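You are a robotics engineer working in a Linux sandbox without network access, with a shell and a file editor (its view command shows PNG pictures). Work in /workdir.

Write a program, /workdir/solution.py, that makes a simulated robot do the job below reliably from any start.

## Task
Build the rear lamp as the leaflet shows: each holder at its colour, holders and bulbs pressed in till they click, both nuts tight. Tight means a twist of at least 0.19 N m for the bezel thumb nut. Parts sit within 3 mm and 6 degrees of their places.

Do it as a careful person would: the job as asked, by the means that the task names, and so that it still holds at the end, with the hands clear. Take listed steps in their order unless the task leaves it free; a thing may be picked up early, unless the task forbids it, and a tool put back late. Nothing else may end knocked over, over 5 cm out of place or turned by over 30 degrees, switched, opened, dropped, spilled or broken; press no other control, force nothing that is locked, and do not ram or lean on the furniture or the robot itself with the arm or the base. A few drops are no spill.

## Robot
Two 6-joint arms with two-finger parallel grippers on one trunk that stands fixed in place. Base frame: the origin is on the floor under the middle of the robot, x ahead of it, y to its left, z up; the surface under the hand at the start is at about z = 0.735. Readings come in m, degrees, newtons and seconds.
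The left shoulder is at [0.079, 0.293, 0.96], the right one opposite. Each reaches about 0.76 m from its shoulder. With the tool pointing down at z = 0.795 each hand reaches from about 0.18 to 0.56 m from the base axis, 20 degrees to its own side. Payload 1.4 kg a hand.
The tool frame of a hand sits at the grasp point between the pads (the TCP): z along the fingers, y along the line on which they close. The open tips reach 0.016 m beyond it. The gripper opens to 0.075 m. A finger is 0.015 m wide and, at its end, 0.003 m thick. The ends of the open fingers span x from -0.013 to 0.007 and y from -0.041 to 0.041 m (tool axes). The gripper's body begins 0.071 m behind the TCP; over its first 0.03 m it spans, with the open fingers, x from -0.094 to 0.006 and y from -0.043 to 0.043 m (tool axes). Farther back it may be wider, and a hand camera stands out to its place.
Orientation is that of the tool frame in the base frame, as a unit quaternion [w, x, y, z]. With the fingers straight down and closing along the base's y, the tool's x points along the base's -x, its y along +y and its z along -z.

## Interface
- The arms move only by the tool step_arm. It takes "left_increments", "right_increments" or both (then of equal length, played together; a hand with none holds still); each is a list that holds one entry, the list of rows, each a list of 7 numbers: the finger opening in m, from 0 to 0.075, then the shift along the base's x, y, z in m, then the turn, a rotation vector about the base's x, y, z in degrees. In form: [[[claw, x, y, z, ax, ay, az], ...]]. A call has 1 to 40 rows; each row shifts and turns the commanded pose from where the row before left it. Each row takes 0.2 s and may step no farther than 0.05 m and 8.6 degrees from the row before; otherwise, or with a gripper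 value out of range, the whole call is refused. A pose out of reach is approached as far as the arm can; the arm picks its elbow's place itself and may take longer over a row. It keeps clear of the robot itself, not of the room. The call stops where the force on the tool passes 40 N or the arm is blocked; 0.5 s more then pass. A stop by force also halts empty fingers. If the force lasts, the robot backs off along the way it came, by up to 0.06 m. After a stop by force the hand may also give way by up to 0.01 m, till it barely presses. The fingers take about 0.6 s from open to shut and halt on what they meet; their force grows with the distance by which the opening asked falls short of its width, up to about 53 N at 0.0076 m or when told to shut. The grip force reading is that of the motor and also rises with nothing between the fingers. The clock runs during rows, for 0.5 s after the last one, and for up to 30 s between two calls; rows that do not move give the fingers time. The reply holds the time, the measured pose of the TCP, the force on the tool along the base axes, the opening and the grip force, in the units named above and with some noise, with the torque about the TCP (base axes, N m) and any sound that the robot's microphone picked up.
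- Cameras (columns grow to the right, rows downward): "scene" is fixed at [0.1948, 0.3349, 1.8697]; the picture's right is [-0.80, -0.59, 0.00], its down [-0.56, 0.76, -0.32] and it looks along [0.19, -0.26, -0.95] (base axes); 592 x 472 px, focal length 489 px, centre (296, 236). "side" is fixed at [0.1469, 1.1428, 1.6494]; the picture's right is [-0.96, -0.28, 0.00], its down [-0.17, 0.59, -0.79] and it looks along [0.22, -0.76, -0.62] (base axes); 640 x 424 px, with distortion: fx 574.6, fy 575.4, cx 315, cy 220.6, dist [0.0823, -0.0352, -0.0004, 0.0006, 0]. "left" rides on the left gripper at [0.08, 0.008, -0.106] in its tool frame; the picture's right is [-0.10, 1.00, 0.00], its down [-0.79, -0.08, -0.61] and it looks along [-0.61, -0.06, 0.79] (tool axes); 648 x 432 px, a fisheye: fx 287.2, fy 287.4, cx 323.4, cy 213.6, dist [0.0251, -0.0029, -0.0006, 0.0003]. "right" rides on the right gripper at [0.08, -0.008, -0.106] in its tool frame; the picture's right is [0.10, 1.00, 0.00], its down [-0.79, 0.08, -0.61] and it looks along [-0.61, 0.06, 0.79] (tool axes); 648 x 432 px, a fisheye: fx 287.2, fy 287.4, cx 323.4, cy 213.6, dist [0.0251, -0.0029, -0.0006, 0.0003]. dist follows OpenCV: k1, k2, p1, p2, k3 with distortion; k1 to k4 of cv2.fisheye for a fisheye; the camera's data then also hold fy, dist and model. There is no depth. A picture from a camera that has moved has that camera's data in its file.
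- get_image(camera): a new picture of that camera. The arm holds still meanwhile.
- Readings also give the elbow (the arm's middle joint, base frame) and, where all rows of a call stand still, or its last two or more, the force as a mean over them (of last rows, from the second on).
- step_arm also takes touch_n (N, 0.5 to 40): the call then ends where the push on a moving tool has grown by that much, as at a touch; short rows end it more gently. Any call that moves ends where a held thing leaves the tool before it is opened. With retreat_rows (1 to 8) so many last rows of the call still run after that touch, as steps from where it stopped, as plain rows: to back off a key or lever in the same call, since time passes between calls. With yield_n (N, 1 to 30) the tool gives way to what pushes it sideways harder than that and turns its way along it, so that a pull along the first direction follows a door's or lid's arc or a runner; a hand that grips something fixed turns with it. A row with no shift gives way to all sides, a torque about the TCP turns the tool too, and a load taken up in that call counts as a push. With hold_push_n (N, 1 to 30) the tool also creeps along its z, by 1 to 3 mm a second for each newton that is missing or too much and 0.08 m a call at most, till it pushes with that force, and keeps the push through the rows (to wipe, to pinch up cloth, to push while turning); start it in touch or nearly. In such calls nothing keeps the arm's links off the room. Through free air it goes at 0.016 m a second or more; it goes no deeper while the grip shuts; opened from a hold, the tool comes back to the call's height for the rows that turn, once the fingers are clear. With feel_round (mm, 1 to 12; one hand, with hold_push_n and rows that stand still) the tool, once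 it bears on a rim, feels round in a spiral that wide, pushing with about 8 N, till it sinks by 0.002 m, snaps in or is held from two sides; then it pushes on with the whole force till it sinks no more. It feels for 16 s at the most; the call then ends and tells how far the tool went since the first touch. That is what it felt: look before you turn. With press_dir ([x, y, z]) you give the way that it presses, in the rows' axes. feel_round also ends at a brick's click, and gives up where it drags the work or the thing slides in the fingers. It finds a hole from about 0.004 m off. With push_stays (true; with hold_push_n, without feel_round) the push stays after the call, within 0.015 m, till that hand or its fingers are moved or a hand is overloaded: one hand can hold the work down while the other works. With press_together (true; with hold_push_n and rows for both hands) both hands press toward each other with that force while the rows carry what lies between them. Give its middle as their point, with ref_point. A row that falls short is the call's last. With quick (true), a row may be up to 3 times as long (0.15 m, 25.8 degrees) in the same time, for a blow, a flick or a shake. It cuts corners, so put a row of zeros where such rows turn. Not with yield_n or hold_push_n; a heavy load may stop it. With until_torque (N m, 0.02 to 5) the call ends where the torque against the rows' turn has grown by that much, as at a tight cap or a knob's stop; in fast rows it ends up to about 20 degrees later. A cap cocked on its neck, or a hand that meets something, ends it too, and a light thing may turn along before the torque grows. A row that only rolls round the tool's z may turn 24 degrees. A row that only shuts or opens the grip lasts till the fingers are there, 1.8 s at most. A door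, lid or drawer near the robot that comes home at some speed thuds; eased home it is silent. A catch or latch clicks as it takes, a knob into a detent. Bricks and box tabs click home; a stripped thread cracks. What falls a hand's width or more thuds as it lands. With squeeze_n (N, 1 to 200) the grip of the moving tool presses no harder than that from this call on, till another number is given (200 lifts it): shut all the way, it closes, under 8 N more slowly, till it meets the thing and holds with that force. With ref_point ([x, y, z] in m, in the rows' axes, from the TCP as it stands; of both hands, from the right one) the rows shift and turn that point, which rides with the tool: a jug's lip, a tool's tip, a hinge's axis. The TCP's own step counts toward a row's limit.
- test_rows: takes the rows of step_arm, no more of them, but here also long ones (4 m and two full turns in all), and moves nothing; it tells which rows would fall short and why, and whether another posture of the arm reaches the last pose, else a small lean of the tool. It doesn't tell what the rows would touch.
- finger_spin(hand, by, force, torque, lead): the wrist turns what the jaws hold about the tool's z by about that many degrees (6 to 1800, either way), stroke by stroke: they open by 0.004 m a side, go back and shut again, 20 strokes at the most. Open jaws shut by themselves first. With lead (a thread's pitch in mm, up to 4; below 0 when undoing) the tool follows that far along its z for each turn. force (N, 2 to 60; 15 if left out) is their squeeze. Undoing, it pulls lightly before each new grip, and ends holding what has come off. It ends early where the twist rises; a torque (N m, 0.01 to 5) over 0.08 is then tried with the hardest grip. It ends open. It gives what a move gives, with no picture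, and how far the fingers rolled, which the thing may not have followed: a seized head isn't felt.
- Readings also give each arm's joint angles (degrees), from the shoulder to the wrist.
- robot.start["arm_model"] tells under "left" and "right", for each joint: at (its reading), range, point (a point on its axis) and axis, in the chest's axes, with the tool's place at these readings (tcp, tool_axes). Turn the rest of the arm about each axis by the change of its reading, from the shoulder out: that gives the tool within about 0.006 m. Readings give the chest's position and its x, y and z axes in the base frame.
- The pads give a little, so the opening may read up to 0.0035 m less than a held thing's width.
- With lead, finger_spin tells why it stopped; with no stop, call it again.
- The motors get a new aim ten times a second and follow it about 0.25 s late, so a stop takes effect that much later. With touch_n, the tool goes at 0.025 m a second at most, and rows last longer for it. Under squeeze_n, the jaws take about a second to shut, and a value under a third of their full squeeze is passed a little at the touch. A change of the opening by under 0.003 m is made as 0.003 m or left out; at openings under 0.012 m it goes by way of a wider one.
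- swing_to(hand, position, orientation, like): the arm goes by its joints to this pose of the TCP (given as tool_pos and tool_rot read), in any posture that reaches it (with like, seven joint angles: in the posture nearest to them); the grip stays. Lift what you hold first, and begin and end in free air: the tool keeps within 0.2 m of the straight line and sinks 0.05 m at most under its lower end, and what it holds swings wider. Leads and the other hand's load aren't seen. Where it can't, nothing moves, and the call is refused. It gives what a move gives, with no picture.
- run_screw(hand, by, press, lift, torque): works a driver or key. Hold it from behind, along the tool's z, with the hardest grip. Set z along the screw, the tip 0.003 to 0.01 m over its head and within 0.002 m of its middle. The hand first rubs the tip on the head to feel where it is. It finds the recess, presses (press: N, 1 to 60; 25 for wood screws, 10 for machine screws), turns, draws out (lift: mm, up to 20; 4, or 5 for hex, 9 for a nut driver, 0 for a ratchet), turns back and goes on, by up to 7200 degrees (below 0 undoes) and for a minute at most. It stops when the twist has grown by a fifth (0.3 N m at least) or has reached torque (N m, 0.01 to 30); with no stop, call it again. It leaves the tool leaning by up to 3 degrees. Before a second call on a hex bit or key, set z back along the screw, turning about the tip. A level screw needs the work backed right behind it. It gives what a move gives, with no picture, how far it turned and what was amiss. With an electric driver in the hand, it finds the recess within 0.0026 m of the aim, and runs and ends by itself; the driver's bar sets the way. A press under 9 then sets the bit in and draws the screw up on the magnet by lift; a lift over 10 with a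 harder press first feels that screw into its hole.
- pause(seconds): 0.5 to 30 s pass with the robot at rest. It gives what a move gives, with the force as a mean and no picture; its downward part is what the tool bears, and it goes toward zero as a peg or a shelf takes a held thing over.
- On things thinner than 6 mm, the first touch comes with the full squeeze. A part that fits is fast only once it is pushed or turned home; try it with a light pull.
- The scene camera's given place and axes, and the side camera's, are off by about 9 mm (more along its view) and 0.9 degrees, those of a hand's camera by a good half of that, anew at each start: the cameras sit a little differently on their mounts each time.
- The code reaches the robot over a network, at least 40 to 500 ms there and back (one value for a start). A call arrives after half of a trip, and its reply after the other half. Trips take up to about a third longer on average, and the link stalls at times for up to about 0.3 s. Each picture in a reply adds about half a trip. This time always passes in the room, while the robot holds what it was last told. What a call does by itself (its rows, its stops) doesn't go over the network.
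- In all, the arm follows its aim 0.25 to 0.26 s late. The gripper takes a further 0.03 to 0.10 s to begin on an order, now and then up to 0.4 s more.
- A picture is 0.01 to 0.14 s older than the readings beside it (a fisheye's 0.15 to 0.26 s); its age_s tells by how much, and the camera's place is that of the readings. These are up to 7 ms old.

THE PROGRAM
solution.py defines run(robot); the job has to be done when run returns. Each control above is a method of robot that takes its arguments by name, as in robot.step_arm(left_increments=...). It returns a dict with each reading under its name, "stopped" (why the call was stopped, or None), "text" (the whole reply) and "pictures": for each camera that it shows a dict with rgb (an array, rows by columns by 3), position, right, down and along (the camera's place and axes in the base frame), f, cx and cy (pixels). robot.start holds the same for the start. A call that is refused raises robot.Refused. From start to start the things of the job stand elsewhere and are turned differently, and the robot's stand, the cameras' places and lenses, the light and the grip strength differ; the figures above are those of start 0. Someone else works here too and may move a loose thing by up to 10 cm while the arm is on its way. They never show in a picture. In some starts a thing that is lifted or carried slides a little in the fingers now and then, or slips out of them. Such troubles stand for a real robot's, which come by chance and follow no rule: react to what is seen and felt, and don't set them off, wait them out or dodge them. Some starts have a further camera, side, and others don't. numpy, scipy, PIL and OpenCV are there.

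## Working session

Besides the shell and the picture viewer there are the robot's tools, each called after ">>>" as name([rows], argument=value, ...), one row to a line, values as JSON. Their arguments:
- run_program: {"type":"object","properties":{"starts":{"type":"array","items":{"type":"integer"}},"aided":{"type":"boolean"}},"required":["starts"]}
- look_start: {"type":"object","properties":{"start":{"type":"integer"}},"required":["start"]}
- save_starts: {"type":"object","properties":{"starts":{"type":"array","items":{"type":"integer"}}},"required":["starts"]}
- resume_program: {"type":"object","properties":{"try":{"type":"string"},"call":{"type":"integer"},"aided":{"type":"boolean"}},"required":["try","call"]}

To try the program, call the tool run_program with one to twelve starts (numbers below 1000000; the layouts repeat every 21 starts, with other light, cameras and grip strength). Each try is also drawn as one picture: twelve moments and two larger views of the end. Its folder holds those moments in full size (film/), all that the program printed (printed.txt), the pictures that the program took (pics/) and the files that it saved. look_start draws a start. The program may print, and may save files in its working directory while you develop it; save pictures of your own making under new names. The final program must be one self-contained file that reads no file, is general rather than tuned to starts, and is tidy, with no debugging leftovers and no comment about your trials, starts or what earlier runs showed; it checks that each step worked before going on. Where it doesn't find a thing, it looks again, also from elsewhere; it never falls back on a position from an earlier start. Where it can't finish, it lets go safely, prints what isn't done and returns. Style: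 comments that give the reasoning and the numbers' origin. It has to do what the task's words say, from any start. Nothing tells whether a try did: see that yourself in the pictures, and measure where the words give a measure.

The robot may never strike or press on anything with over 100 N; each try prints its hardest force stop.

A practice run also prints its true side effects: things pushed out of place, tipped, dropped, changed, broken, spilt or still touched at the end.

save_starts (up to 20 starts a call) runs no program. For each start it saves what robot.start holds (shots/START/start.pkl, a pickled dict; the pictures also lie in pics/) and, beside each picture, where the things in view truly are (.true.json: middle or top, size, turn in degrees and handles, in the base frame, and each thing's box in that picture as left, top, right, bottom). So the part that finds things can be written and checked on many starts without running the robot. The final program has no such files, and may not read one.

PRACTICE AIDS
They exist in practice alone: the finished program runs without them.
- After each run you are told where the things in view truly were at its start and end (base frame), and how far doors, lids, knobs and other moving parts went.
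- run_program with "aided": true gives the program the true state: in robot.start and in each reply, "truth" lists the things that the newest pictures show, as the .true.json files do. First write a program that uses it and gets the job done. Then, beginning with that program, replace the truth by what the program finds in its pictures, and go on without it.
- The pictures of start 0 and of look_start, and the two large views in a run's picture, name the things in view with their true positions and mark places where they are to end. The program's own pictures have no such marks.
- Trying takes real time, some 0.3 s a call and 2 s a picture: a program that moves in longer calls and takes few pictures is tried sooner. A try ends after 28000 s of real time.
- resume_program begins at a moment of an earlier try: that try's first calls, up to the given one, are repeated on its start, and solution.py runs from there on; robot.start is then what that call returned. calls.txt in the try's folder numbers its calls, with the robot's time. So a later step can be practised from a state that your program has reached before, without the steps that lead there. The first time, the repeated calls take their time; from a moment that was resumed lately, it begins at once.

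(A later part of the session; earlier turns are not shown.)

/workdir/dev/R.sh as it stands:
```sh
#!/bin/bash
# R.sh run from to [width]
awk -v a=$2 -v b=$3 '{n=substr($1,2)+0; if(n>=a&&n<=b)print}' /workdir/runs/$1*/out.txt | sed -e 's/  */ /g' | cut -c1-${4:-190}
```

```bash
cd /workdir; cat src/p5b_parts.py
```

```text
# Tints against the table's: middle, direction of the long axis (degrees), long and short spread.
PAINTS = {"table": ((-0.01, 0), 0, 0.04, 0.04), "wood": ((0.375, -0.18), -60, 0.07, 0.028),
          "grey": ((0.18, 0.08), -63, 0.08, 0.04), "orange": ((0.71, -0.75), -75, 0.28, 0.09),
          "red": ((1.2, 0.02), 0, 0.27, 0.13), "blue": ((-0.18, 0.62), 0, 0.12, 0.13),
          "brass": ((0.32, -0.5), -72, 0.18, 0.055), "amber": ((0.62, -0.14), -45, 0.16, 0.1)}
PAINT_OF = {"white": "grey", "clear": "grey", ("lens", "amber"): "orange"}


def paint_of(sort):
    return list(PAINTS).index(PAINT_OF.get(sort) or PAINT_OF.get(sort[1], sort[1]))


def paint_maps(view):
    """For each paint, the chance that a block of 2 by 2 pixels shows it (0 to 255)."""
    if "paints" not in view.cache:
        tints = cv2.resize(cv2.GaussianBlur(view.tints(), (0, 0), 0.5), None, fx=0.5, fy=0.5, interpolation=cv2.INTER_AREA)
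        odds = []
        for middle, way, *sd in PAINTS.values():
            d = (tints - np.float32(middle)) @ np.float32(turn(2, way * DEG)[:2, :2] / sd)
            odds.append(1 / np.square(np.square(1 + (d[..., 0] ** 2 + d[..., 1] ** 2) / 6)) / np.float32(np.sqrt(np.prod(sd))))
        view.cache["paints"] = (255 * np.array(odds) / (sum(odds) + 0.01)).astype(np.uint8)
    return view.cache["paints"]


def painted(view, paint, uv):
    """The chance that these pixels show this paint."""
    return sample(paint_maps(view)[paint], uv / 2 - 0.25) / np.float32(255)


def blank_out(view, bodies):
    """Takes the grey furniture out of a view's grey paint, so that grey parts stand out, and the
    leaflet, which has pictures of all the parts, out of the view altogether. What is bright on the
    dark housing stays, as it may be a part that lies there."""
    rows, cols = view.rgb.shape[:2]
    bright = cv2.dilate(np.uint8(view.colours()[..., 2] > 0), np.ones((5, 5)))[::2, ::2] > 0
    rays = view.ray(grid(np.arange(0, rows, 2) + 0.5, np.arange(0, cols, 2) + 0.5)[:, ::-1])
    for body in bodies:
        if body.shape.grey:
            met = np.any([box.met_by(body.pose.into(view.camera.p), rays @ body.pose.R)
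                          for box in body.shape.solids if isinstance(box, Box)], 0).reshape(bright.shape)
            if body.shape is LEAFLET:
                view.open_pixels()[np.kron(met, np.ones((2, 2), bool))] = 0
            else:
                paint_maps(view)[list(PAINTS).index("grey"), met & ~(bright & (body.shape is HOUSING))] = 0


def room_distance(points, bodies, reach=15 * MM):
    """Distance of points to the table, or to the nearest body that is within reach of them."""
    x, y, z = (np.ascontiguousarray(points[..., i]) for i in range(3))
    gap, low, high = z - TABLE, np.array([x.min(), y.min(), z.min()]) if x.size else 0, [x.max(), y.max(), z.max()] if x.size else 0
    for body in bodies:
        middle, radius = body.middle, body.shape.radius
        if np.linalg.norm(middle - np.clip(middle, low, high)) < radius + np.max(reach):
            near = (x - middle[0]) ** 2 + (y - middle[1]) ** 2 + (z - middle[2]) ** 2 < (radius + reach) ** 2
            gap[near] = np.minimum(gap[near], body.distance(points[near]))
    return gap


class Votes:
    """Cells of space over the table, each with the share of views that show each paint there."""
    CELL = 4 * MM

    def __init__(self, views, xs, ys, top):
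        axes = np.arange(*xs, self.CELL), np.arange(*ys, self.CELL), TABLE + np.arange(6 * MM, top, 1.5 * self.CELL)
        self.size, self.cells = tuple(map(len, axes)), grid(*axes)
        votes, self.weight = np.zeros((len(PAINTS), len(self.cells)), np.float32), np.zeros(len(self.cells), np.float32)
        for view in views:
            reach = np.linalg.norm(self.cells - view.camera.p, axis=1)
            near = np.nonzero(reach < 0.34)[0]
            uv = view.project(self.cells[near])
            shown = sample(view.open_pixels(), uv, cv2.INTER_NEAREST) > 0
            near, (col, row) = near[shown], np.round(uv[shown]).astype(int).T // 2
            votes[:, near] += paint_maps(view)[:, row, col] / 255 * (0.2 / reach[near]) ** 2
            self.weight[near] += (0.2 / reach[near]) ** 2
        self.share = votes / (self.weight + 0.3)

    def peaks(self, sort, bodies, count):
        """Places where a part of this sort may be, likeliest first."""
        kind, share = KINDS[sort[0]], self.share[paint_of(sort)].reshape(self.size)
        blur = kind.width / 4 / self.CELL
        share = ndimage.gaussian_filter(share, (blur, blur, 0)) - ndimage.gaussian_filter(share, (2.5 * blur, 2.5 * blur, 0))
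        some = share > 0.02
        height = room_distance(self.cells[some.ravel()], bodies)
        share[some] *= np.exp(-0.5 * ((height - min(kind.width, kind.length) / 2) / (7 * MM)) ** 2)
        tops = np.nonzero(((share == ndimage.maximum_filter(share, (5, 5, 9))) & (share > 0.03)).ravel())[0]
        places = self.cells[tops[np.argsort(-share.ravel()[tops])]]
        return list(places[unclaimed(places, bodies)][:count])


def within(points, xs, ys):
    return (points[..., 0] > xs[0]) & (points[..., 0] < xs[1]) & (points[..., 1] > ys[0]) & (points[..., 1] < ys[1])


def unclaimed(points, bodies):
    """Which of the points are not where a known part already is."""
    free = np.ones(len(points), bool)
    for part in [body for body in bodies if isinstance(body, Part)]:
        free &= np.linalg.norm((points - part.middle)[:, :2], axis=1) > part.kind.width / 2 + 4 * MM
    return free


def views_of(views, point, radius, count=7):
    """The nearest views that show a ball round the point."""
    ball = point + radius * np.r_[np.eye(3), -np.eye(3)[:2]]
    ranked = sorted((np.linalg.norm(view.camera.p - point) / (view.sees(ball).mean() ** 2 + 1e-3), i) for i, view in enumerate(views))
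    return [views[i] for reach, i in ranked[:count] if reach < FARTHEST]


def unrest(kind, poses, bodies):
    """By how much a part at these poses sinks into things, or lacks support to some side."""
    skin = poses.out(kind.skin)
    gap = room_distance(skin, bodies)
    out = turn(2, np.arange(8) * np.pi / 4)[..., 0] @ np.swapaxes(skin - poses.out(kind.middle[None]), -1, -2)
    return np.maximum(-gap.min(-1), np.where(out > -3 * MM, gap[..., None, :], 1).min(-1).max(-1))


def likely_poses(views, sort, centre, bodies, count=3):
    """Tries a part in every direction and at every shift within reach against the pictures'
    edges and paints. A small shift only slides its outline, so each view is scored once."""
    kind, frames = KINDS[sort[0]], directions(14 * DEG)
    shifts = grid(span(15 * MM, 1.5 * MM), span(15 * MM, 1.5 * MM), span(10 * MM, 2 * MM))
    score = np.zeros((len(frames), len(shifts)), np.float32)
    for view in views:
        toward = unit(view.camera.p - centre) @ frames
        R = frames @ turn(2, np.arctan2(toward[:, 1], toward[:, 0]))
        outline = kind.outlines[np.round(np.arccos(np.clip(toward[:, 2], -1, 1)) / np.pi * 36).astype(int)]
        pose = Pose(centre - R @ kind.middle, R)
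        uv, normal = view.across(pose.out(outline[..., :3]).reshape(-1, 3), (outline[..., 3:] @ np.swapaxes(R, 1, 2)).reshape(-1, 3))
        way = np.round(np.arctan2(normal[:, 1], normal[:, 0]) * 8 / np.pi).astype(int).reshape(len(R), -1) % 8
        slide = np.round(view.project(centre + shifts) - view.project(centre)).astype(int)
        uv, core, low, size = uv.reshape(len(R), -1, 2), view.project(pose.out(kind.core)), slide.min(0), np.ptp(slide, axis=0) + 1
        (left, top), (right, bottom) = np.int_([uv.min((0, 1)) + low - 5, uv.max((0, 1)) + low + size + 5])
        box = np.dstack(np.meshgrid(range(left, right), range(top, bottom)))
        maps = np.r_[edge_maps(sample(view.rgb, box)), np.uint8([255 * painted(view, paint_of(sort), box)])]
        maps[:, sample(view.open_pixels(), box) == 0] = 60          # what is hidden counts as a middling match
        windows = np.lib.stride_tricks.sliding_window_view(maps, size[::-1], (1, 2))
        for layers, pixels, weight in ((way.T, uv, 0.7), ([8] * len(kind.core), core, 0.3)):
            total = np.zeros((len(R), *size[::-1]), np.uint16)
            for layer, col, row in zip(layers, *(np.round(pixels).astype(int) + low - [left, top]).T):
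                total += windows[layer, row, col]
            score += total[:, slide[:, 1] - low[1], slide[:, 0] - low[0]] * np.float32(weight / 255 / pixels.shape[1] / len(views))
    best = np.argpartition(-score, 6, axis=1)[:, :6].ravel()
    which = np.repeat(np.arange(len(frames)), 6)
    poses = Pose(centre + shifts[best] - frames[which] @ kind.middle, frames[which])
    score = score[which, best] - 0.015 * np.maximum(unrest(kind, poses, bodies) / MM - 2.5, 0)
    score += usualness(poses.axis)
    found = []
    for k in np.argsort(-score):
        if score[k] < max(0.2, score.max() - 0.06) or len(found) == count:
            break
        if all(angle_between(poses[k].axis, pose.axis) > 40 * DEG for pose in found):
            found.append(poses[k])
    return found


def paint_share(views, part, others):
    """How much of what shows of the part has its paint; of a clear bulb, 0.4 is all that can be asked."""
    points, shares = part.pose.out(part.kind.core), []
    for view in views:
        shown = view.sees(points)
        for body in others:
            shown &= ~body.hides(points, view.camera.p)
        shares += list(painted(view, paint_of(part.sort), view.project(points[shown])))
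    return min(sum(shares) / max(len(shares), 1) / (0.4 if part.sort == ("bulb", "clear") else 1), 1)


FIXED = VIEW_SD / 100
# The least rating at which a part is believed: about midway between those of real parts and of
# their look-alikes, such as the housing's coloured rings.
PRESENT = {"holder": 0.6, "cup": 0.52, "bulb": 0.48, "lens": 0.53, "nut": 0.45}


def rating(views, part, others):
    """How well the pictures bear out the part at its pose, by its paint and by those of its edges
    that do not run along a known body's (0 to 1)."""
    def its_own(view, uv, normal):
        own = np.ones(len(uv), bool)
        for body in others:
            if body not in view.cache:
                local, tangents, _ = body.visible_edges(view, others)
                view.cache[body] = view.across(body.pose.out(local), tangents @ body.pose.R.T)
            gap, across = uv[:, None] - view.cache[body][0], view.cache[body][1]
            own &= ~((np.abs(np.sum(gap * across, -1)) < 1.5) & (np.linalg.norm(gap, axis=-1) < 6) & (np.abs(normal @ across.T) > 0.9)).any(1)
        return own

    return agreement(views, part, others, its_own)[0] ** 0.7 * paint_share(views, part, others) ** 0.3


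def usualness(axis):
    """Parts mostly stand, often lie, and are hardly ever upside down."""
    return 0.02 * axis[..., 2] + 0.02 * (axis[..., 2] > 0.9)


def refine(views, part, others, resting=False, reaches=(3, 2)):
    """Fits a part to the views, which stay as they were, and rates the result. One that rests
    squarely on something keeps its height and tilt, and is the likelier for it."""
    tools = [view.tool for view in views]
    part.expect(*(([3 * MM, 3 * MM, 0.2 * MM], [0.2 * DEG, 0.2 * DEG, 8 * DEG]) if resting else ([3 * MM] * 3, [6 * DEG] * 3)))
    fit(views, [part], others, reaches, view_sd=VIEW_SD / 2)
    merit = rating(views, part, others) + usualness(part.pose.axis) + 0.06 * resting
    for view, tool in zip(views, tools):
        view.put(tool)
    return merit - 0.04 * max(abs(unrest(part.kind, part.pose, others)) / MM - 1.2, 0)


def at_rest(kind, pose, bodies):
    """The pose set square on what is under it, standing or lying, if it is near such a rest."""
    tilt = min((0, kind.lies, np.pi), key=lambda tilt: abs(np.arccos(np.clip(pose.axis[2], -1, 1)) - tilt))
    R, pivot = turn(2, np.arctan2(*pose.axis[1::-1])) @ turn(1, tilt), EZ * kind.grips[0]
    heights = span(6 * MM, 0.4 * MM)[:, None] * EZ
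    poses = Pose(pose.out(pivot) - R @ pivot + heights, np.tile(R, (len(heights), 1, 1)))
    wobble = np.abs(unrest(kind, poses, bodies))
    return poses[wobble.argmin()] if wobble.min() < 1 * MM and angle_between(R[:, 2], pose.axis) < 25 * DEG else None


def candidates(views, sort, pose, others):
    """The part fitted freely from this pose and, where it can, set square: (merit, part) for each."""
    free = Part(sort, pose)
    found = [(refine(views, free, others), free)]
    square = at_rest(free.kind, pose, others) or at_rest(free.kind, free.pose, others)
    if square:
        part = Part(sort, square)
        found.append((refine(views, part, others, True), part))
    if free.shape in (CUP, LENS) and max(0.35, found[-1][0]) <= found[0][0] < 0.7:       # askew, its wide rim may be out of the fit's reach
        part = Part(sort, free.pose)
        found.append((refine(views, part, others, reaches=(8, 6, 4, 2)), part))
    for merit, part in found: part.merit = merit   #D
    return found


def rack_places(kind, bodies):
    """The poses in which parts of this kind stand in the rack's holes."""
    y, z = {"holder": (RAILS[0][0], 9.8), "bulb": (RAILS[1][0], 7.5)}.get(kind.name, (None, None))
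    return [body.pose @ flat(x * MM, y * MM, z * MM) for body in bodies if body.shape is RACK and z for x in RACK_HOLES]


def standing_bulbs(views, bodies, xs, ys, count=5):
    """Poses in which a bulb may stand on the rack or the board. A clear one takes on the colour of
    the wood there, so it is its round outline that is looked for."""
    radius, poses = 12.15 * MM, []
    for body in [body for body in bodies if body.shape in (RACK, BOARD)]:
        cells = grid(span(0.15, 2 * MM), span(0.088, 2 * MM), [0])
        tops = np.max([top * MM * (body.shape.distance(cells + EZ * (top - 1) * MM) < 0) for top in (BOARD_TOP, *(top for _, top in RAILS))], 0)
        feet = body.pose.out(cells + EZ * (tops[:, None] - 1.7 * MM))
        centres, total, weight = feet + EZ * KINDS["bulb"].grips[0], np.zeros(len(cells)), np.full(len(cells), 1.0)
        wanted = within(feet, xs, ys) & unclaimed(feet, bodies)
        for view in views:
            near = np.nonzero(wanted & (np.linalg.norm(centres - view.camera.p, axis=1) < 0.26))[0]
            near = near[view.sees(centres[near], radius)]
            toward = unit(view.camera.p - centres[near])
            across = unit(np.cross(toward, EX + EY / 3))
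            angles = np.arange(16)[:, None, None] * np.pi / 8
            rim = view.project(centres[near] + radius * (np.cos(angles) * across + np.sin(angles) * np.cross(toward, across)))
            total[near] += np.sqrt(view.edge_support(rim, rim - view.project(centres[near]))).mean(0)
            weight[near] += 1
        score = (total / weight).reshape(151, -1)
        score = np.where(score == ndimage.maximum_filter(score, 9), score, 0).ravel()
        poses += [(score[k], Pose(feet[k])) for k in np.argsort(-score)[:count] if score[k] > 0]
    standing_bulbs.log = [(round(float(s), 2), (p.p * 1000).round()) for s, p in sorted(poses, key=lambda p: -p[0])]   #D
    return [pose for _, pose in sorted(poses, key=lambda p: -p[0])[:count]]


def leads(views, votes, sort, count, bodies, xs, ys, hints):
    """Where a part of this sort is worth looking for: its middle, and its pose if that can be guessed."""
    kind, hints = KINDS[sort[0]], [hint for hint in hints if hint.sort == sort]
    poses = rack_places(kind, bodies) + [hint.pose for hint in hints]
    poses += standing_bulbs(views, bodies, xs, ys) if sort == ("bulb", "clear") else []
    places = votes.peaks(sort, bodies, 2 * count + 2 + int(4 * np.ptp(ys))) + [hint.middle for hint in hints if not unclaimed(hint.middle[None], bodies)[0]]
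    found = [(pose.out(kind.middle), pose) for pose in poses] + [(centre, None) for centre in places]
    return [(centre, pose) for centre, pose in found if within(centre, xs, ys)]


def find_parts(views, wanted, bodies, xs, ys, hints=(), missed=None):
    """The wanted parts (sort: number) that show within the bounds, beside the known bodies.
    Big things come first, as they hide small ones; kinds that look alike compete for a place.
    Less proof is asked of a sort that has been missed everywhere else."""
    for view in views:
        blank_out(view, bodies)
    piled = any(body.place and within(body.middle, xs, ys) for body in bodies)
    votes, found = Votes(views, xs, ys, (96 if piled else 56) * MM), []
    for kinds in (("lens", "cup"), ("holder",), ("nut",), ("bulb",)):
        rated, known = [], bodies + found
        for sort in [sort for sort in wanted if sort[0] in kinds and wanted[sort] > 0]:
            for centre, given in leads(views, votes, sort, wanted[sort], known, xs, ys, hints):
                near, others = views_of(views, centre, KINDS[sort[0]].width / 2), [b for b in known if b.distance(centre) < 0.06]
                for pose in [] if len(near) < 2 else [given] if given else likely_poses(near, sort, centre, others):
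                    rated += candidates(near, sort, pose, others)
        find_parts.log = getattr(find_parts, "log", [])[-300:] + [p for _, p in rated]   #D
        for merit, part in sorted(rated, key=lambda r: -r[0]):
            crowded = any(part.crowds(other) for other in bodies + found if isinstance(other, Part))
            believed = merit > PRESENT[part.kind.name] - 0.12 * (part.sort == missed)
            if believed and not crowded and sum(p.sort == part.sort for p in found) < wanted[part.sort]:
                found.append(part)
    return found


def bare_table(views, xs, ys):
    """A map of the places at which some view shows the table's bare top."""
    cells, bare = grid(xs, ys, [TABLE]), False
    for view in views:
        uv = view.project(cells)
        bare |= (painted(view, 0, uv) * sample(view.open_pixels(), uv) > 0.8) & (np.linalg.norm(cells - view.camera.p, axis=1) < 0.7)
    return np.float32(bare.reshape(len(xs), len(ys)))


def find_table_ends(views):
    """How far to the right and to the left the table has been seen. A wall stands at its right
    end, and a bench beyond its left one."""
    ys = span(0.95, 4 * MM)
    ys = ys[bare_table(views, np.arange(0.25, 0.7, 0.01), ys).mean(0) > 0.25]
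    return np.array([ys.min(), ys.max()])


def find_leaflet(views, bezel):
    """The leaflet's easel stands behind the bezel, and covers a piece of the table as wide as itself."""
    cell, found = 4 * MM, []
    xs, ys = bezel.pose.p[0] + np.arange(-0.05, 0.36, cell), bezel.pose.p[1] + span(0.5, cell)
    bare, cells = bare_table(views, xs, ys), grid(span(0.16, cell), span(0.26, cell), [0]).reshape(81, -1, 3)
    for yaw in -np.pi / 2 + span(16 * DEG, 1 * DEG):
        along, behind = np.abs(cells @ turn(2, yaw)[:, 0]), cells @ turn(2, yaw)[:, 1]
        covered = (along < 0.21) & (behind > 0) & (behind < 0.08)
        around = (along < 0.225) & (behind > -0.012) & (behind < 0.08) & ~covered
        score = cv2.filter2D(bare, -1, np.float32(around / around.sum() - 4 * covered / covered.sum()), borderType=cv2.BORDER_CONSTANT)
        score[:20] = score[-25:] = -4
        i, j = np.unravel_index(score.argmax(), score.shape)
        found.append((score[i, j], flat(xs[i], ys[j], TABLE, yaw)))
    return Body(LEAFLET, max(found, key=lambda f: f[0])[1])
```

```bash
cd /workdir; sed -n 250,266p src/p9_job.py; cat src/p7_plan.py
```

```text
            self.bring_housing()
            views = self.find_plate(self.housing, 0.07)
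        steps = [step for step in STEPS if step in self.placed]
        for step in steps:
            if step.sort[0] == steps[-1].sort[0] and step.sort[0] not in CLICKING and not self.sits(views, self.placed[step]):
                self.strike_off(step)
                raise Trouble(f"a {step.sort[0]} does not sit right")

    # ---- round parts -----------------------------------------------------------------------

    def take(self, part, seat, lay_price):
        """Picks a part up. Returns the hand, what it can do with the part in this grip, and where."""
        arms = list(self.arms.values())
        for _ in range(4):
            cost, grip = plan_grip(self.room, arms, part, seat, lay_price)
            neighbour = seat and in_the_way(self.room, arms, part, seat, lay_price, cost)
            if not neighbour:
# ----------------------------------------------------------------------------------------------
# Planning: what the hand would touch, ways through the room, places to look from, and grips
# ----------------------------------------------------------------------------------------------

TIP = FINGER[1, 2]


def hand_balls(opening):
    """Centres (tool frame) and radii of balls that cover the hand, as measured by touching the table
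    at many leans. The margin that they include grows from nothing at the fingertips to a few mm."""
    balls = []
    for z in (15.5, 13, 9, 4, -1, -6, -12, -19, -27, -36, -46, -58):
        back = np.interp(-z, [-15.5, -13.7, 41.2, 66], [-5.5, -6.7, -54.6, -77])
        thick = np.interp(-z, [-15.5, 11.8, 53.2, 66], [2.7, 7.5, 24.8, 30])
        radius, step = np.interp(-z, [-6, 6, 50], [0, 1, 4]), np.interp(-z, [-6, 50], [4.5, 12])
        balls += [(x, side * (opening / 2 / MM + y), z, radius) for side in (-1, 1)
                  for x in np.linspace(back, 6.7, int((6.7 - back) / step) + 2) for y in np.linspace(0, thick, int(thick / 12) + 2)]
    balls += [(x, y, -78 - x / 14, 21) for x, y in grid(np.linspace(-84, -6, 5), np.linspace(-38, 38, 5))]
    balls += [(x, y, -108, 32) for x, y in grid([-68, -20], [-26, 26])]
    balls += [(84, y, -116, 20) for y in (-16, 0, 16)] + [(50, 0, -125, 20), (22, 0, -125, 20)]       # camera and its stalk
    balls += [(-44, 0, -160, 55)]                                                                   # wrist
    balls = np.array(balls) * MM
    return balls[:, :3], balls[:, 3]


class Room:
    """Everything that the arms have to keep clear of."""
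    DECK_EDGE, DECK_TOP = 0.17, 0.87          # the robot's own deck juts over the table's front edge
    TRUNK_EDGE, TRUNK_TOP = 0.14, 1.02        # nearer to its trunk, test_rows refuses poses

    def __init__(self, bodies=(), ends=(-0.55, 0.55), shunned=()):
        self.bodies, self.ends = list(bodies), np.array(ends)
        self.shunned = list(shunned)          # tool poses at which the present step has gone wrong

    def others(self, *without):
        return [body for body in self.bodies if body not in without]

    def distance(self, points, without=(), reach=15 * MM):
        x, y, z = np.moveaxis(points, -1, 0)
        walls = np.minimum(y - self.ends[0], self.ends[1] + 0.03 - y)
        robot = np.minimum(np.maximum(x - self.DECK_EDGE, z - self.DECK_TOP), np.maximum(x - self.TRUNK_EDGE, z - self.TRUNK_TOP))
        return np.minimum(np.minimum(walls, robot), room_distance(points, self.others(*without), reach))

    def clearance(self, arm, poses, opening, load=(), without=()):
        """How near hand, forearm and load (points in the tool frame) come to anything at each pose."""
        centres, radii = hand_balls(opening)
        joints = arm.chain(arm.joints_for(poses))[1]
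        points = np.concatenate([poses.out(np.r_[centres, np.reshape(load, (-1, 3))]), joints[:, 2:4], joints[:, 2:4].mean(1, keepdims=True)], 1)
        radii = np.r_[radii, np.zeros(len(load)), [0.055] * 3]
        return np.minimum((self.distance(points, without, radii + 20 * MM) - radii).min(-1), 20 * MM)

    def strain(self, arm, poses, opening, without=()):
        """What speaks against each pose (about 1 for a small flaw): little clearance, a joint
        near its limit, a leaning tool. Infinite where it is out of reach or something is in the way."""
        slack, tilt, side = arm.slack(poses) / DEG, np.arccos(np.clip(-poses.axis[:, 2], -1, 1)) / DEG, np.abs(poses.R[:, 2, 1])
        cost = np.where((slack > 0) & (tilt < 66) & (side < 0.67), np.maximum(2 - slack / 7, 0) ** 2 + (tilt / 45) ** 2 + 3 * side, np.inf)
        for pose in self.shunned:
            cost += 4 * (np.linalg.norm(poses.p - pose.p, axis=1) < 0.06) * np.exp(-np.sum((poses.R - pose.R) ** 2, (1, 2)) / 0.2)
        some = np.isfinite(cost)
        if some.any():
            cost[some] += tightness(self.clearance(arm, poses[some], opening, without=without))
        return cost


def tightness(gap):
    return np.where(gap > -1 * MM, np.maximum(2 - gap / (2 * MM), 0) ** 2, np.inf)


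def cramped(poses):
    """What speaks against pressing at these poses: a press is commanded some 30 mm beyond its pose,
    and the robot does not follow a command that comes near its own body."""
    centres, radii = hand_balls(0.02)
    return np.maximum(4 - ((poses.out(centres)[..., 0] - radii).min(-1) - Room.DECK_EDGE) / (12 * MM), 0) ** 2


def lowest(poses, opening, load=()):
    """Height over the table of the lowest point of hand and load."""
    centres, radii = hand_balls(opening)
    return (poses.out(np.r_[centres, np.reshape(load, (-1, 3))])[..., 2] - np.r_[radii, np.zeros(len(load))]).min(-1) - TABLE


def stack(poses):
    return Pose([pose.p for pose in poses], [pose.R for pose in poses])


OVER_PARTS = 65 * MM            # clears every loose part, also one that has been moved unseen
HIGH_POSTURES = np.array([[20, 95, 65], [35, 72, 73], [20, 82, 78]]) * DEG      # the tool upright, 0.18 to 0.24 m over the table


def route(room, arm, start, goal, opening, load=()):
    """Poses that lead clear from start to goal: up, across, and down, as low as will do. Going up, the
    hand may draw in to stay within reach, but comes no nearer to anything than it is at that end.
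    It crosses with a good margin, if need be by way of a high, upright pose."""
    ends = stack([start, goal])
    low, tight = lowest(ends, opening, load), np.minimum(room.clearance(arm, ends, opening, load) - 2 * MM, 15 * MM)
    yaw, *_, roll = arm.joints_for(ends).mean(0)
    vias = [[]] + [[arm.true_pose(np.r_[yaw, pitches, 0, roll])] for pitches in HIGH_POSTURES]

    @cache
    def margin(a, b, floor):
        q = arm.joints_for(stack([a, b]))
        leg = arm.true_pose(np.linspace(*q, int(np.ptp(q, axis=0).max() / (2 * DEG)) + 4))
        return room.clearance(arm, leg, opening, load).min() if lowest(leg, opening, load).min() > floor else -np.inf

    @cache
    def raised(k, rise, pull):
        pose = ends[k].shifted(EZ * max(OVER_PARTS + rise - low[k], 0) + unit((arm.base - ends.p[k]) * [1, 1, 0]) * pull)
        return pose, margin(ends[k], pose, -np.inf) if arm.slack(pose) > min(0, arm.slack(ends[k]) - 1e-3) else -np.inf

    def above(k, rise, need):
        return next((pose for pose, gap in (raised(k, rise, pull) for pull in (0, 0.015, 0.03, 0.06, 0.12)) if gap > min(need, tight[k])), None)

    rises = (0, 0.03, 0.06, 0.1, 0.15)
    for need in (15 * MM, 8 * MM, 3 * MM):
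        for first, last, via in sorted(grid(rises, rises, range(len(vias))), key=lambda way: way @ [1, 1, 0.1]):
            stops = [above(0, first, need), *vias[int(via)], above(1, last, need)]
            if all(stops) and all(margin(a, b, OVER_PARTS - 10 * MM) > need for a, b in zip(stops, stops[1:])):
                if need < 15 * MM: log("narrow way", need / MM)   #D
                return [pose for pose in stops if np.linalg.norm(pose.p - ends.p, axis=1).min() > 0.5 * MM] + [goal]
    raise NoWay("there is no clear way for the arm")


def viewpoints(room, arm, point, count, seen_from=()):
    """Tool poses from which the camera sees the point from near by, and from other sides than
    those it has been seen from."""
    heading, tilt, sight, distance = grid(arm.bearing(point) + span(100 * DEG, 25 * DEG), np.arange(-20, 56, 15) * DEG,
                                          np.array([10, 24, 42]) * DEG, [0.18, 0.21, 0.26]).T
    R = lean(heading, tilt)
    toward = -(R @ turn(1, -sight))[..., 2]                # sight: angle from the fingers' direction, away from the camera
    poses = Pose(point + toward * distance[:, None] - R @ RECKONED_MOUNT[arm.hand].p, R)
    cost = distance / 0.05 + (sight > 0.6) + np.abs(heading - arm.bearing(point)) * 0.4 + np.maximum(0.75 - toward[:, 2], 0) * 10
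    usable = (arm.slack(poses) > 12 * DEG) & (lowest(poses, WIDE) > OVER_PARTS + 5 * MM)
    if usable.any():
        usable[usable] = room.clearance(arm, poses[usable], WIDE) > 18 * MM
    sameness = lambda direction: 5 * np.exp(-(angle_between(toward, direction) / (30 * DEG)) ** 2)
    cost, chosen = np.where(usable, cost, np.inf) + sum(sameness(eye - point) for eye in seen_from), []
    while len(chosen) < count and np.isfinite(cost.min()):
        chosen.append(cost.argmin())
        cost += sameness(toward[chosen[-1]])
        cost[chosen[-1]] = np.inf
    return [poses[k] for k in sorted(chosen, key=lambda k: heading[k])]


def way_out(pose):
    """The direction, as near upward as can be, in which open fingers slide off what is between them."""
    return unit(EZ - pose.R[..., 1] * pose.R[..., 2, 1, None])


def grips(point, bite, headings, leans):
    """Tool poses (body frame) that close on a point, with the fingertips `bite` beyond it."""
    R = lean(*grid(headings, leans).T)
    return Pose(point - R[..., 2] * (TIP - bite), R)


def taking(room, arm, body, holds, width):
    """The cost of taking the body with each of the holds, and the opening to come with."""
    poses, options = body.pose @ holds, []
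    for play, price in ((11 * MM, 0), (7 * MM, 0.7), (4 * MM, 2.5)):
        options.append(room.strain(arm, poses, min(width + play, WIDE)) + price)
    cost, some = np.min(options, 0), np.isfinite(np.min(options, 0))
    if some.any():
        askew = body.shape.distance(holds[some].out(hand_balls(width + 2 * MM)[0])).min(-1) < 0      # on a wider part of it
        cost[some] += np.where(askew, np.inf, tightness(room.clearance(arm, poses[some], width, without=[body]) + 2 * MM))
    return cost, np.minimum(width + np.array([11, 7, 4])[np.argmin(options, 0)] * MM, WIDE)


def way_is_clear(room, arm, pose, opening, without=()):
    """Whether the hand can come down to this pose, no nearer to anything than it is at the end."""
    poses = stack([pose.shifted(way_out(pose) * rise * MM) for rise in (0, 4, 8, 13, 19, 26, 34, 43, 55)])
    gap = room.clearance(arm, poses, opening, without=without)
    return gap.min() > min(gap[0], 3 * MM) - 1 * MM and arm.slack(poses).min() > -1e-9


def placing(room, arm, places, hold, width, without=(), extra=0):
    """The best of the places (poses of the body) for a hand with this hold, and its cost."""
    poses = places @ hold
    cost = room.strain(arm, poses, min(width + LET_GO, WIDE), without) + extra
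    for k in np.argsort(cost)[:6]:
        if np.isfinite(cost[k]) and way_is_clear(room, arm, poses[k], min(width + LET_GO, WIDE), without):
            return cost[k], places[k]
    return np.inf, None


LET_GO = 8 * MM                 # by this much the fingers open to leave a part
SPINS = np.arange(-180, 180, 15) * DEG


def spun(pose):
    """A round part's pose, turned every way about its axis."""
    return pose @ Pose(np.zeros((len(SPINS), 3)), turn(2, SPINS))


def free_spot(room, arms, without=()):
    """A bare place on the table that these arms reach easily, away from where the lamp is built."""
    spots = grid(np.arange(0.25, 0.5, 0.015), span(0.48, 0.015), [TABLE + 0.005])
    spots = spots[~within(spots, (0, 0.39), (-0.23, 0.23))]
    free = np.min([body.distance(spots) for body in room.others(*without)] + [spots[:, 1] - room.ends[0] - 0.08], 0)
    far = np.max([np.abs(arm.distance(spots) - 0.31) for arm in arms], 0)
    return spots[np.argmin(np.maximum(0.09 - free, 0) ** 2 * 4 + far ** 2 + (free < 0.04))] - EZ * 0.005


class Grip:
    """How a hand takes a body: the tool's pose in the body's frame, the body's width there, and the
    opening to come with. `final` tells whether a part can go into the lamp in this grip."""

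    def __init__(self, hand, hold, width, opening, final=False):
        self.hand, self.hold, self.width, self.opening, self.final = hand, hold, width, opening, final


# The most that the tool may lean while a part goes home: presses need the force in line with the
# wrist, and a nut is turned about the tool's z. A bulb can also be stood loosely in its holder.
MOST_LEAN = {"holder": 11 * DEG, "bulb": 11 * DEG, "cup": 46 * DEG, "lens": 46 * DEG, "nut": 0.1 * DEG}


def can_finish(arm, kind, seat):
    """Whether the arm reaches a seat with the tool upright; for a nut, all through the wrist's strokes."""
    slack = arm.slack(spun(seat) @ grips(EZ * kind.grips[0], kind.bite, [0], [0])[0])
    return np.mean(slack > 5 * DEG) > (0.55 if kind.name == "nut" else 0)


NUT_OPENING = 36 * MM


def stroke_round(arm, kind, stud):
    """Upright tool poses round a nut, clockwise in steps of 7.5 degrees, as far as the arm can roll."""
    angles = arm.bearing(stud) - span(90 * DEG, 7.5 * DEG)
    poses = Pose(np.tile(stud, (len(angles), 1)), turn(2, angles)) @ grips(EZ * kind.grips[0], kind.bite, [0], [0])[0]
    return [poses[k] for k in np.nonzero(arm.slack(poses) > 8 * DEG)[0]]


def relay_spot(room, arms, arm, part, seat):
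    """Where this arm can set a part down for the arm that will finish with it."""
    able = [other for other in arms if seat and can_finish(other, part.kind, seat)] or [arm]
    return free_spot(room, [arm, arm if arm in able else able[0]], [part])


LEANS = np.arange(-180, 180, 5) * DEG


def grip_styles(kind):
    """The ways to hold a part: their price, the holds, the width, and whether it can go home so.
    The last two are by its ends, for a part that has rolled against something, and by its very top
    with the hand leaning as far as it can, for one that stands at the end of the arm's reach."""
    headings, top = np.arange(0, 360, 10) * DEG, kind.grips[0] if kind.shape is BULB else kind.length - 4 * MM
    for price, height, bite in [(0, kind.grips[0], kind.bite), (1, kind.grips[0], 3 * MM)] + [(1.5, z, 4.5 * MM) for z in kind.grips[1:]]:
        yield price, grips(EZ * height, bite, headings, LEANS), kind.width_at(height), height == kind.grips[0]
    yield 1.5, Pose(kind.middle, turn(1, -np.pi / 2)) @ grips(np.zeros(3), 4.5 * MM, [np.pi / 2, -np.pi / 2], LEANS), kind.length, False
    yield 20, grips(EZ * top, 1 * MM, headings, np.linspace(30, 65, len(LEANS)) * DEG), kind.width_at(top), False


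def plan_grip(room, arms, part, seat, lay_price):
    """The cost of the best next grip on a part, and that grip: one that serves at its seat (if any) too,
    else one that brings it to a bare place on the table, standing if it can, to be taken anew."""
    least, best = np.inf, None
    part.pose = Pose(part.pose.p, turn(2, np.arctan2(*part.pose.axis[1::-1])) @ turn(1, np.arccos(np.clip(part.pose.axis[2], -1, 1))))
    for arm in sorted(arms, key=lambda arm: arm.distance(part.pose.p)):
        spot = relay_spot(room, arms, arm, part, seat)
        for price, holds, width, final in grip_styles(part.kind):
            if price >= least:
                continue
            cost, opening = taking(room, arm, part, holds, width)
            cost = (cost + price).reshape(-1, len(LEANS))
            for j in np.argsort(cost.min(0)):
                usable = [i * len(LEANS) + j for i in np.argsort(cost[:, j])[:4] if cost[i, j] < least]
                k = next((k for k in usable if way_is_clear(room, arm, part.pose @ holds[k], opening[k])), None)
                if k is not None:
                    grip = Grip(arm.hand, holds[k], width, opening[k], final and bool(seat))
                    total = cost.flat[k] + plan_place(room, arm, part, grip, seat, spot, lay_price, least - cost.flat[k])[0]
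                    if total < least:
                        least, best = total, grip
    if best: log("grip", part, best.hand, "cost", least, "tilt", np.arccos(-(part.pose @ best.hold).axis[2]) / DEG, "width", best.width / MM, "opening", best.opening / MM)   #D
    return least, best


def upright_grip(room, arms, part):
    """The best grip straight down on a part that stands in the lamp."""
    kind, options = part.kind, []
    holds = grips(EZ * kind.grips[0], kind.bite, SPINS, [0])
    for arm in [arm for arm in arms if can_finish(arm, kind, part.pose)]:
        cost, opening = taking(room, arm, part, holds, kind.width)
        cost += cramped(part.pose @ holds)
        options += [(cost[k], Grip(arm.hand, holds[k], kind.width, opening[k], True)) for k in np.argsort(cost)[:6]
                    if np.isfinite(cost[k]) and way_is_clear(room, arm, part.pose @ holds[k], opening[k])]
    if not options:
        raise Trouble(f"the fingers cannot get at the {part}")
    return min(options, key=lambda option: option[0])[1]


def in_the_way(room, arms, part, seat, lay_price, cost):
    """A loose neighbour that is better taken away first, if the best grip beside it costs this much."""
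    near = [body for body in room.others(part) if isinstance(body, Part) and not body.place and np.linalg.norm(body.middle - part.middle) < 0.22]
    least, grip = plan_grip(Room(room.others(*near), room.ends, room.shunned), arms, part, seat, lay_price) if near and cost > 7 else (np.inf, None)
    if least + 7 < cost:
        centres, radii = hand_balls(grip.opening)
        gap = lambda body: (body.distance((part.pose @ grip.hold).out(centres)) - radii).min()
        for body in sorted([body for body in near if gap(body) < 8 * MM], key=gap):
            if least + plan_grip(room, arms, body, None, 3)[0] + 4 < cost:
                return body
    return None


def plan_place(room, arm, part, grip, seat, spot, lay_price, limit=np.inf, leeway=0):
    """Where this grip best brings the part: the cost, the purpose, and the part's pose there."""
    x, y, z = grip.hold.R[:, 1]
    square = Pose(R=turn(2, np.arctan2(x, y + z * z)))      # the closing line along the part's y, unless it is along its axis
    hold, best = square @ grip.hold, (np.inf, None, None)
    for purpose, price, places, extra in destinations(room, arm, part, grip.final, seat, spot, np.arctan2(hold.axis[0], -hold.axis[2]), lay_price, leeway):
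        if price < min(limit, best[0]):
            pressed = purpose == "home" and part.kind.name in CLICKING
            cost, place = placing(room, arm, places, hold, grip.width, [part], extra + pressed * cramped(places @ hold))
            if price + cost < best[0]:
                best = price + cost, purpose, place @ square
    return best


def destinations(room, arm, part, final, seat, spot, leaning, lay_price, leeway):
    """Where a hold with this lean can bring a part: purpose, its price, the poses, their own prices."""
    kind = part.kind
    if final and abs(leaning) < MOST_LEAN[kind.name] + leeway and (kind.name != "nut" or can_finish(arm, kind, seat)):
        roll = wrap(spun(seat).yaw - arm.bearing(seat.p))
        yield "home", abs(leaning), spun(seat), roll ** 2 * (kind.name == "nut")
    elif final and kind.name == "bulb" and abs(leaning) < 66 * DEG:
        yield "loose", 1.5 + (leaning < 0), spun(seat), 0       # leaning backward, the globe hides the holder
    # The hand can lean by some 40 degrees either way before it meets the table, which is hardly enough
    # to stand up a lying part. Let go a little askew, the part rights itself: it would topple at 25.
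    for askew in np.array([0, 6, 12]) * DEG if kind.name != "bulb" and abs(leaning) < 66 * DEG else ():
        R = turn(2, SPINS) @ turn(1, np.sign(leaning) * askew)
        yield "stand", 2.5 + 20 * leeway + (askew / (9 * DEG)) ** 2, set_on(kind, spot, R), 0
    if abs(leaning) > 25 * DEG:
        places = set_on(kind, spot, turn(2, SPINS) @ turn(1, np.sign(leaning) * kind.lies))
        toward = np.arctan2(places.axis[:, 1], places.axis[:, 0]) + np.pi
        after = places.out(EZ[None] * kind.grips[0])[:, 0], lean(toward, 40 * DEG)       # the hold that will stand it up
        after = Pose(after[0] - after[1][..., 2] * (TIP - kind.bite), after[1])
        yield "lay", lay_price + 20 * leeway, places, np.minimum(room.strain(arm, after, kind.width + LET_GO, [part]), 6) - 0.8


def set_on(kind, spot, R):
    """The poses with these axes at which a part touches the table with its middle over the spot."""
    return Pose(spot - R @ kind.middle - EZ * ((kind.skin - kind.middle) @ R[0, 2]).min(), R)


# Holds on the bezel, a plate of 5 mm: across its width, with the fingertips just over what it lies
# on, and through its two middle holes, which lets the hand lean as far as the reach needs.
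ACROSS_BEZEL = grips(EZ * 2.5 * MM, 2 * MM, [0, np.pi], np.array([-7, -3, 3]) * DEG)
BY_WEB = grips(EZ * 2.5 * MM, 10 * MM, [np.pi / 2, -np.pi / 2], np.arange(0, 54, 3) * DEG)


def plan_carry(room, arms, body, holds, width, places, extra=0):
    """The best hand, hold and place for carrying a flat body: cost, grip and place."""
    best = np.inf, None, None
    for arm in arms:
        poses, opening = body.pose @ holds, min(width + 11 * MM, WIDE)
        cost = room.strain(arm, poses.shifted(EZ * 3 * MM), opening, [body])
        for k in np.argsort(cost)[:4]:
            if cost[k] < best[0]:
                lifted = places.shifted(EZ * max(0, -lowest(places[:1] @ holds[k], width)[0]))
                total = cost[k] + room.strain(arm, (lifted @ holds[k]).shifted(EZ * 3 * MM), opening, [body]) + extra
                if total.min() < best[0]:
                    best = total.min(), Grip(arm.hand, holds[k], width, opening), lifted[total.argmin()]
    return best


def bezel_spots(room, arms, bezel):
    """Bare places on the table where the bezel can be taken across its width, and their prices."""
    x, y, yaw = grid(np.arange(0.28, 0.54, 0.02), span(0.44, 0.04), bezel.pose.yaw + span(60 * DEG, 10 * DEG)).T
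    places = Pose(np.c_[x, y, np.full(len(x), TABLE)], turn(2, yaw))
    rim = places.out(grid(span(0.176, 0.022), span(0.033, 0.033), [0.005]))
    free = np.min([body.distance(rim).min(1) for body in room.others(bezel)] + [room.distance(rim + EZ * 0.04).min(1)], 0)
    free, keep = np.minimum(free, 25 * MM), np.nonzero(free > 10 * MM)[0]
    after = np.min([room.strain(arm, (places[keep] @ ACROSS_BEZEL[k]).shifted(EZ * 4 * MM), WIDE, [bezel]) for arm in arms for k in (0, 3)], 0)
    return places[keep[after < 6]], (after + (25 * MM - free[keep]) / (10 * MM))[after < 6]
```

```bash
cd /workdir; dev/R.sh 035_start224 373 665 230; echo; dev/R.sh 035_start225 624 935 230
```

```text
[373] MOVED blue bulb holder [0.297, -0.032, 0.76] tilt 1 yaw 14.00
[374] checkpoint 3 ('holder', 'white') t=669.0 real=1004 cpu=116 rss=361
[422] found clear bulb [ 484.88 -340.35 766.57] tilt 0.02 merit 0.74 [-0.59 -0.25 0.07]
[422] found amber bulb [ 528.08 -288.14 754.95] tilt 80.90 merit 0.70 [0.4 0.02 0.55]
[651] found grey cup [459.55 545.65 757.09] tilt 0.15 merit 0.95 [ 0.83 -1.66 0.05]
[651] found grey cup [413.39 305.83 756.96] tilt 0.08 merit 0.92 [ -45.33 -241.49 -0.08]
[651] found grey cup [411.92 390.22 756.97] tilt 0.22 merit 0.91 [ -46.8 -157.09 -0.06]
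[651] found red lens [598.93 299.87 759.12] tilt 10.65 merit 0.90 [ 0.11 0.14 -0.02]
[651] found grey cup [448.02 465.06 757.05] tilt 0.21 merit 0.90 [-10.71 -82.25 0.01]
[651] found red lens [581.54 581.82 758.96] tilt 10.47 merit 0.89 [-17.29 282.1 -0.18]
[651] found amber lens [536.24 464.97 762.6 ] tilt 0.13 merit 0.87 [-0.13 0.15 0.13]
[651] found clear lens [695.72 398.14 753.5 ] tilt 0.16 merit 0.85 [-0.23 -0.21 -0.16]
[651] found brass nut [ 553.15 -356.43 752.45] tilt 0.17 merit 0.88 [-0.48 0.59 0.12]
[651] found brass nut [ 581.14 -274.12 746.81] tilt 90.03 merit 0.82 [27.51 82.9 -5.52]
[651] found clear bulb [ 500.19 -131.55 745.73] tilt 81.06 merit 0.83 [0.53 0.66 0.02]
[651] found clear bulb [ 552.83 -470.54 748.98] tilt 96.50 merit 0.74 [ 53.17 -338.33 3.27]
[651] found clear bulb [ 484.96 -340.15 766.63] tilt 0.10 merit 0.70 [ -14.7 -207.95 20.92]
[651] found amber bulb [ 528.25 -288.49 754.76] tilt 80.95 merit 0.70 [ 0.17 -0.35 -0.19]
[660] TROUBLE no white holder is to be found
[660] at find:2035 < put_in:2376 < work:2649

[624] plate 6 0.83 [298.18 -2.85 735. ] -90.55 [0.39 0.59 0.35 0.06 0.09 0.07]
[624] SEAT ('cup', 'grey') -102 6 [-0.28 0.4 -0.64 0.17 -0.12 0.63] 0.81
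[624] SEAT ('cup', 'grey') -34 6 [-0.23 0.01 -0.34 -0.09 -0.29 -0.04] 0.74
[624] SEAT ('cup', 'grey') 34 6 [-0.4 0.1 -0.42 -0.36 -0.47 0.57] 0.82
[624] SEAT ('cup', 'grey') 102 6 [-0.34 0.4 -0.56 -0.48 0.19 -0.41] 0.81
[624] checkpoint 8 ('bulb', 'amber') t=1035.2 real=1489 cpu=135 rss=366
[632] found amber bulb [ 514.39 -304.15 754.6 ] tilt 80.98 merit 0.54 [2.3 1.38 0.19]
[632] grip amber bulb right cost 12.89 tilt 9.02 width 45.25 opening 56.25
[632] grip amber bulb right cost 12.89 tilt 9.02 width 45.25 opening 56.25
[634] lowered 42 [ 1.49 0.6 1.04 -0.14 -0.29 -0.01] lag [-0.82 -1.48 -0.93 -0.3 0.4 0.15]
[635] sight q [ 3.61 59.65 54.71 65.01 -8.05 -1.56] 0.57 68 drift [-0.26 -0.45 0.36 -0.04 0.16 -0.13] moved in tool [-0.37 0.04 0.56 -0.16 -0.11 -0.28]
[636] lowered 22 [-1.15 1.51 -1.6 -0.44 0.3 -0.06] lag [ 0.36 -2.99 0.7 0.14 0.09 0.21]
[637] sight q [ 3.36 61.19 57.2 61.43 -8.03 -1.15] 0.47 69 drift [-0.19 0.55 0.32 0. 0.17 0.04] moved in tool [ 0.2 -1.04 0.08 0.26 0.04 -0.23]
[639] hover 1 [-0.1 -0.02 -0.43]
[641] lowered 0 [-0.25 -0.02 -0.43 -0.18 -0.04 -0.16] lag [ 0.11 -1.58 -1.41 -0.19 0.23 0.07]
[643] shut 46.90 of 45.25 27.20 [-0.15 -0.52 -0.73 -0.17 -0.04 -0.16]
[645] SLID? 0.31 0.47 [-2.01 -0.25 0.81 -0.03 -0. -0.06]
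[645] in hand 0.31 [-0.67 -0.2 -0.35 -0.99 0.01 0.58] TRUE d [ 1.1 1.8 -0.7] tilt 81 mine 82.0
[645] purpose lay
[647] SLID? 0.28 0.40 [-0.68 -0.26 3.54 0.44 -0. -0.41]
[647] in hand 0.28 [-0.85 -0.2 0.45 -0.76 0. -0.05] TRUE d [1.8 1.8 0.7] tilt 81 mine 81.0
[650] lowered -1 [ 0.86 0.09 -0.36 0.2 -0.03 -0.08] lag [-1.26 -0.42 0.88 -0.08 0.06 -0.18]
[700] found clear bulb [ 341.14 -435.41 745.88] tilt 80.78 merit 0.76 [-116.51 -9. -20.76]
[919] found clear lens [470.32 240.83 762.44] tilt 0.24 merit 0.94 [ 1.45 -0.06 -0.07]
[919] found red lens [565.84 492.53 762.68] tilt 0.22 merit 0.92 [0.13 0.56 0.04]
[919] found amber lens [539.06 414.7 762.64] tilt 0.13 merit 0.88 [ 0.51 -0.59 0.02]
[919] found red lens [586.18 242.42 759.82] tilt 11.79 merit 0.87 [ 20.48 -249.55 -2.82]
[919] found brass nut [ 691.13 -350.05 743.14] tilt 0.17 merit 0.91 [ 0.57 -0.59 -0.14]
[919] found brass nut [ 536.88 -390.48 751.95] tilt 0.17 merit 0.81 [-153.68 -41.02 8.67]
[919] found clear bulb [ 516.61 -474.05 754.67] tilt 80.95 merit 0.70 [ 31.18 -235.49 -12.04]
[919] found clear bulb [ 341.54 -435.48 745.75] tilt 80.90 merit 0.68 [-143.9 -196.91 -20.97]
[919] found clear bulb [ 457.53 -426.14 766.53] tilt 0.23 merit 0.66 [ -27.9 -187.57 -0.19]
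[928] found clear bulb [ 341.39 -435.94 745.76] tilt 80.97 merit 0.70 [-0.15 -0.46 0.02]
[928] TROUBLE no amber bulb is to be found
[928] at find:2035 < put_in:2376 < work:2649
[929] MOVED amber flasher bulb [0.343, -0.433, 0.745] tilt 81 yaw -53.00
```

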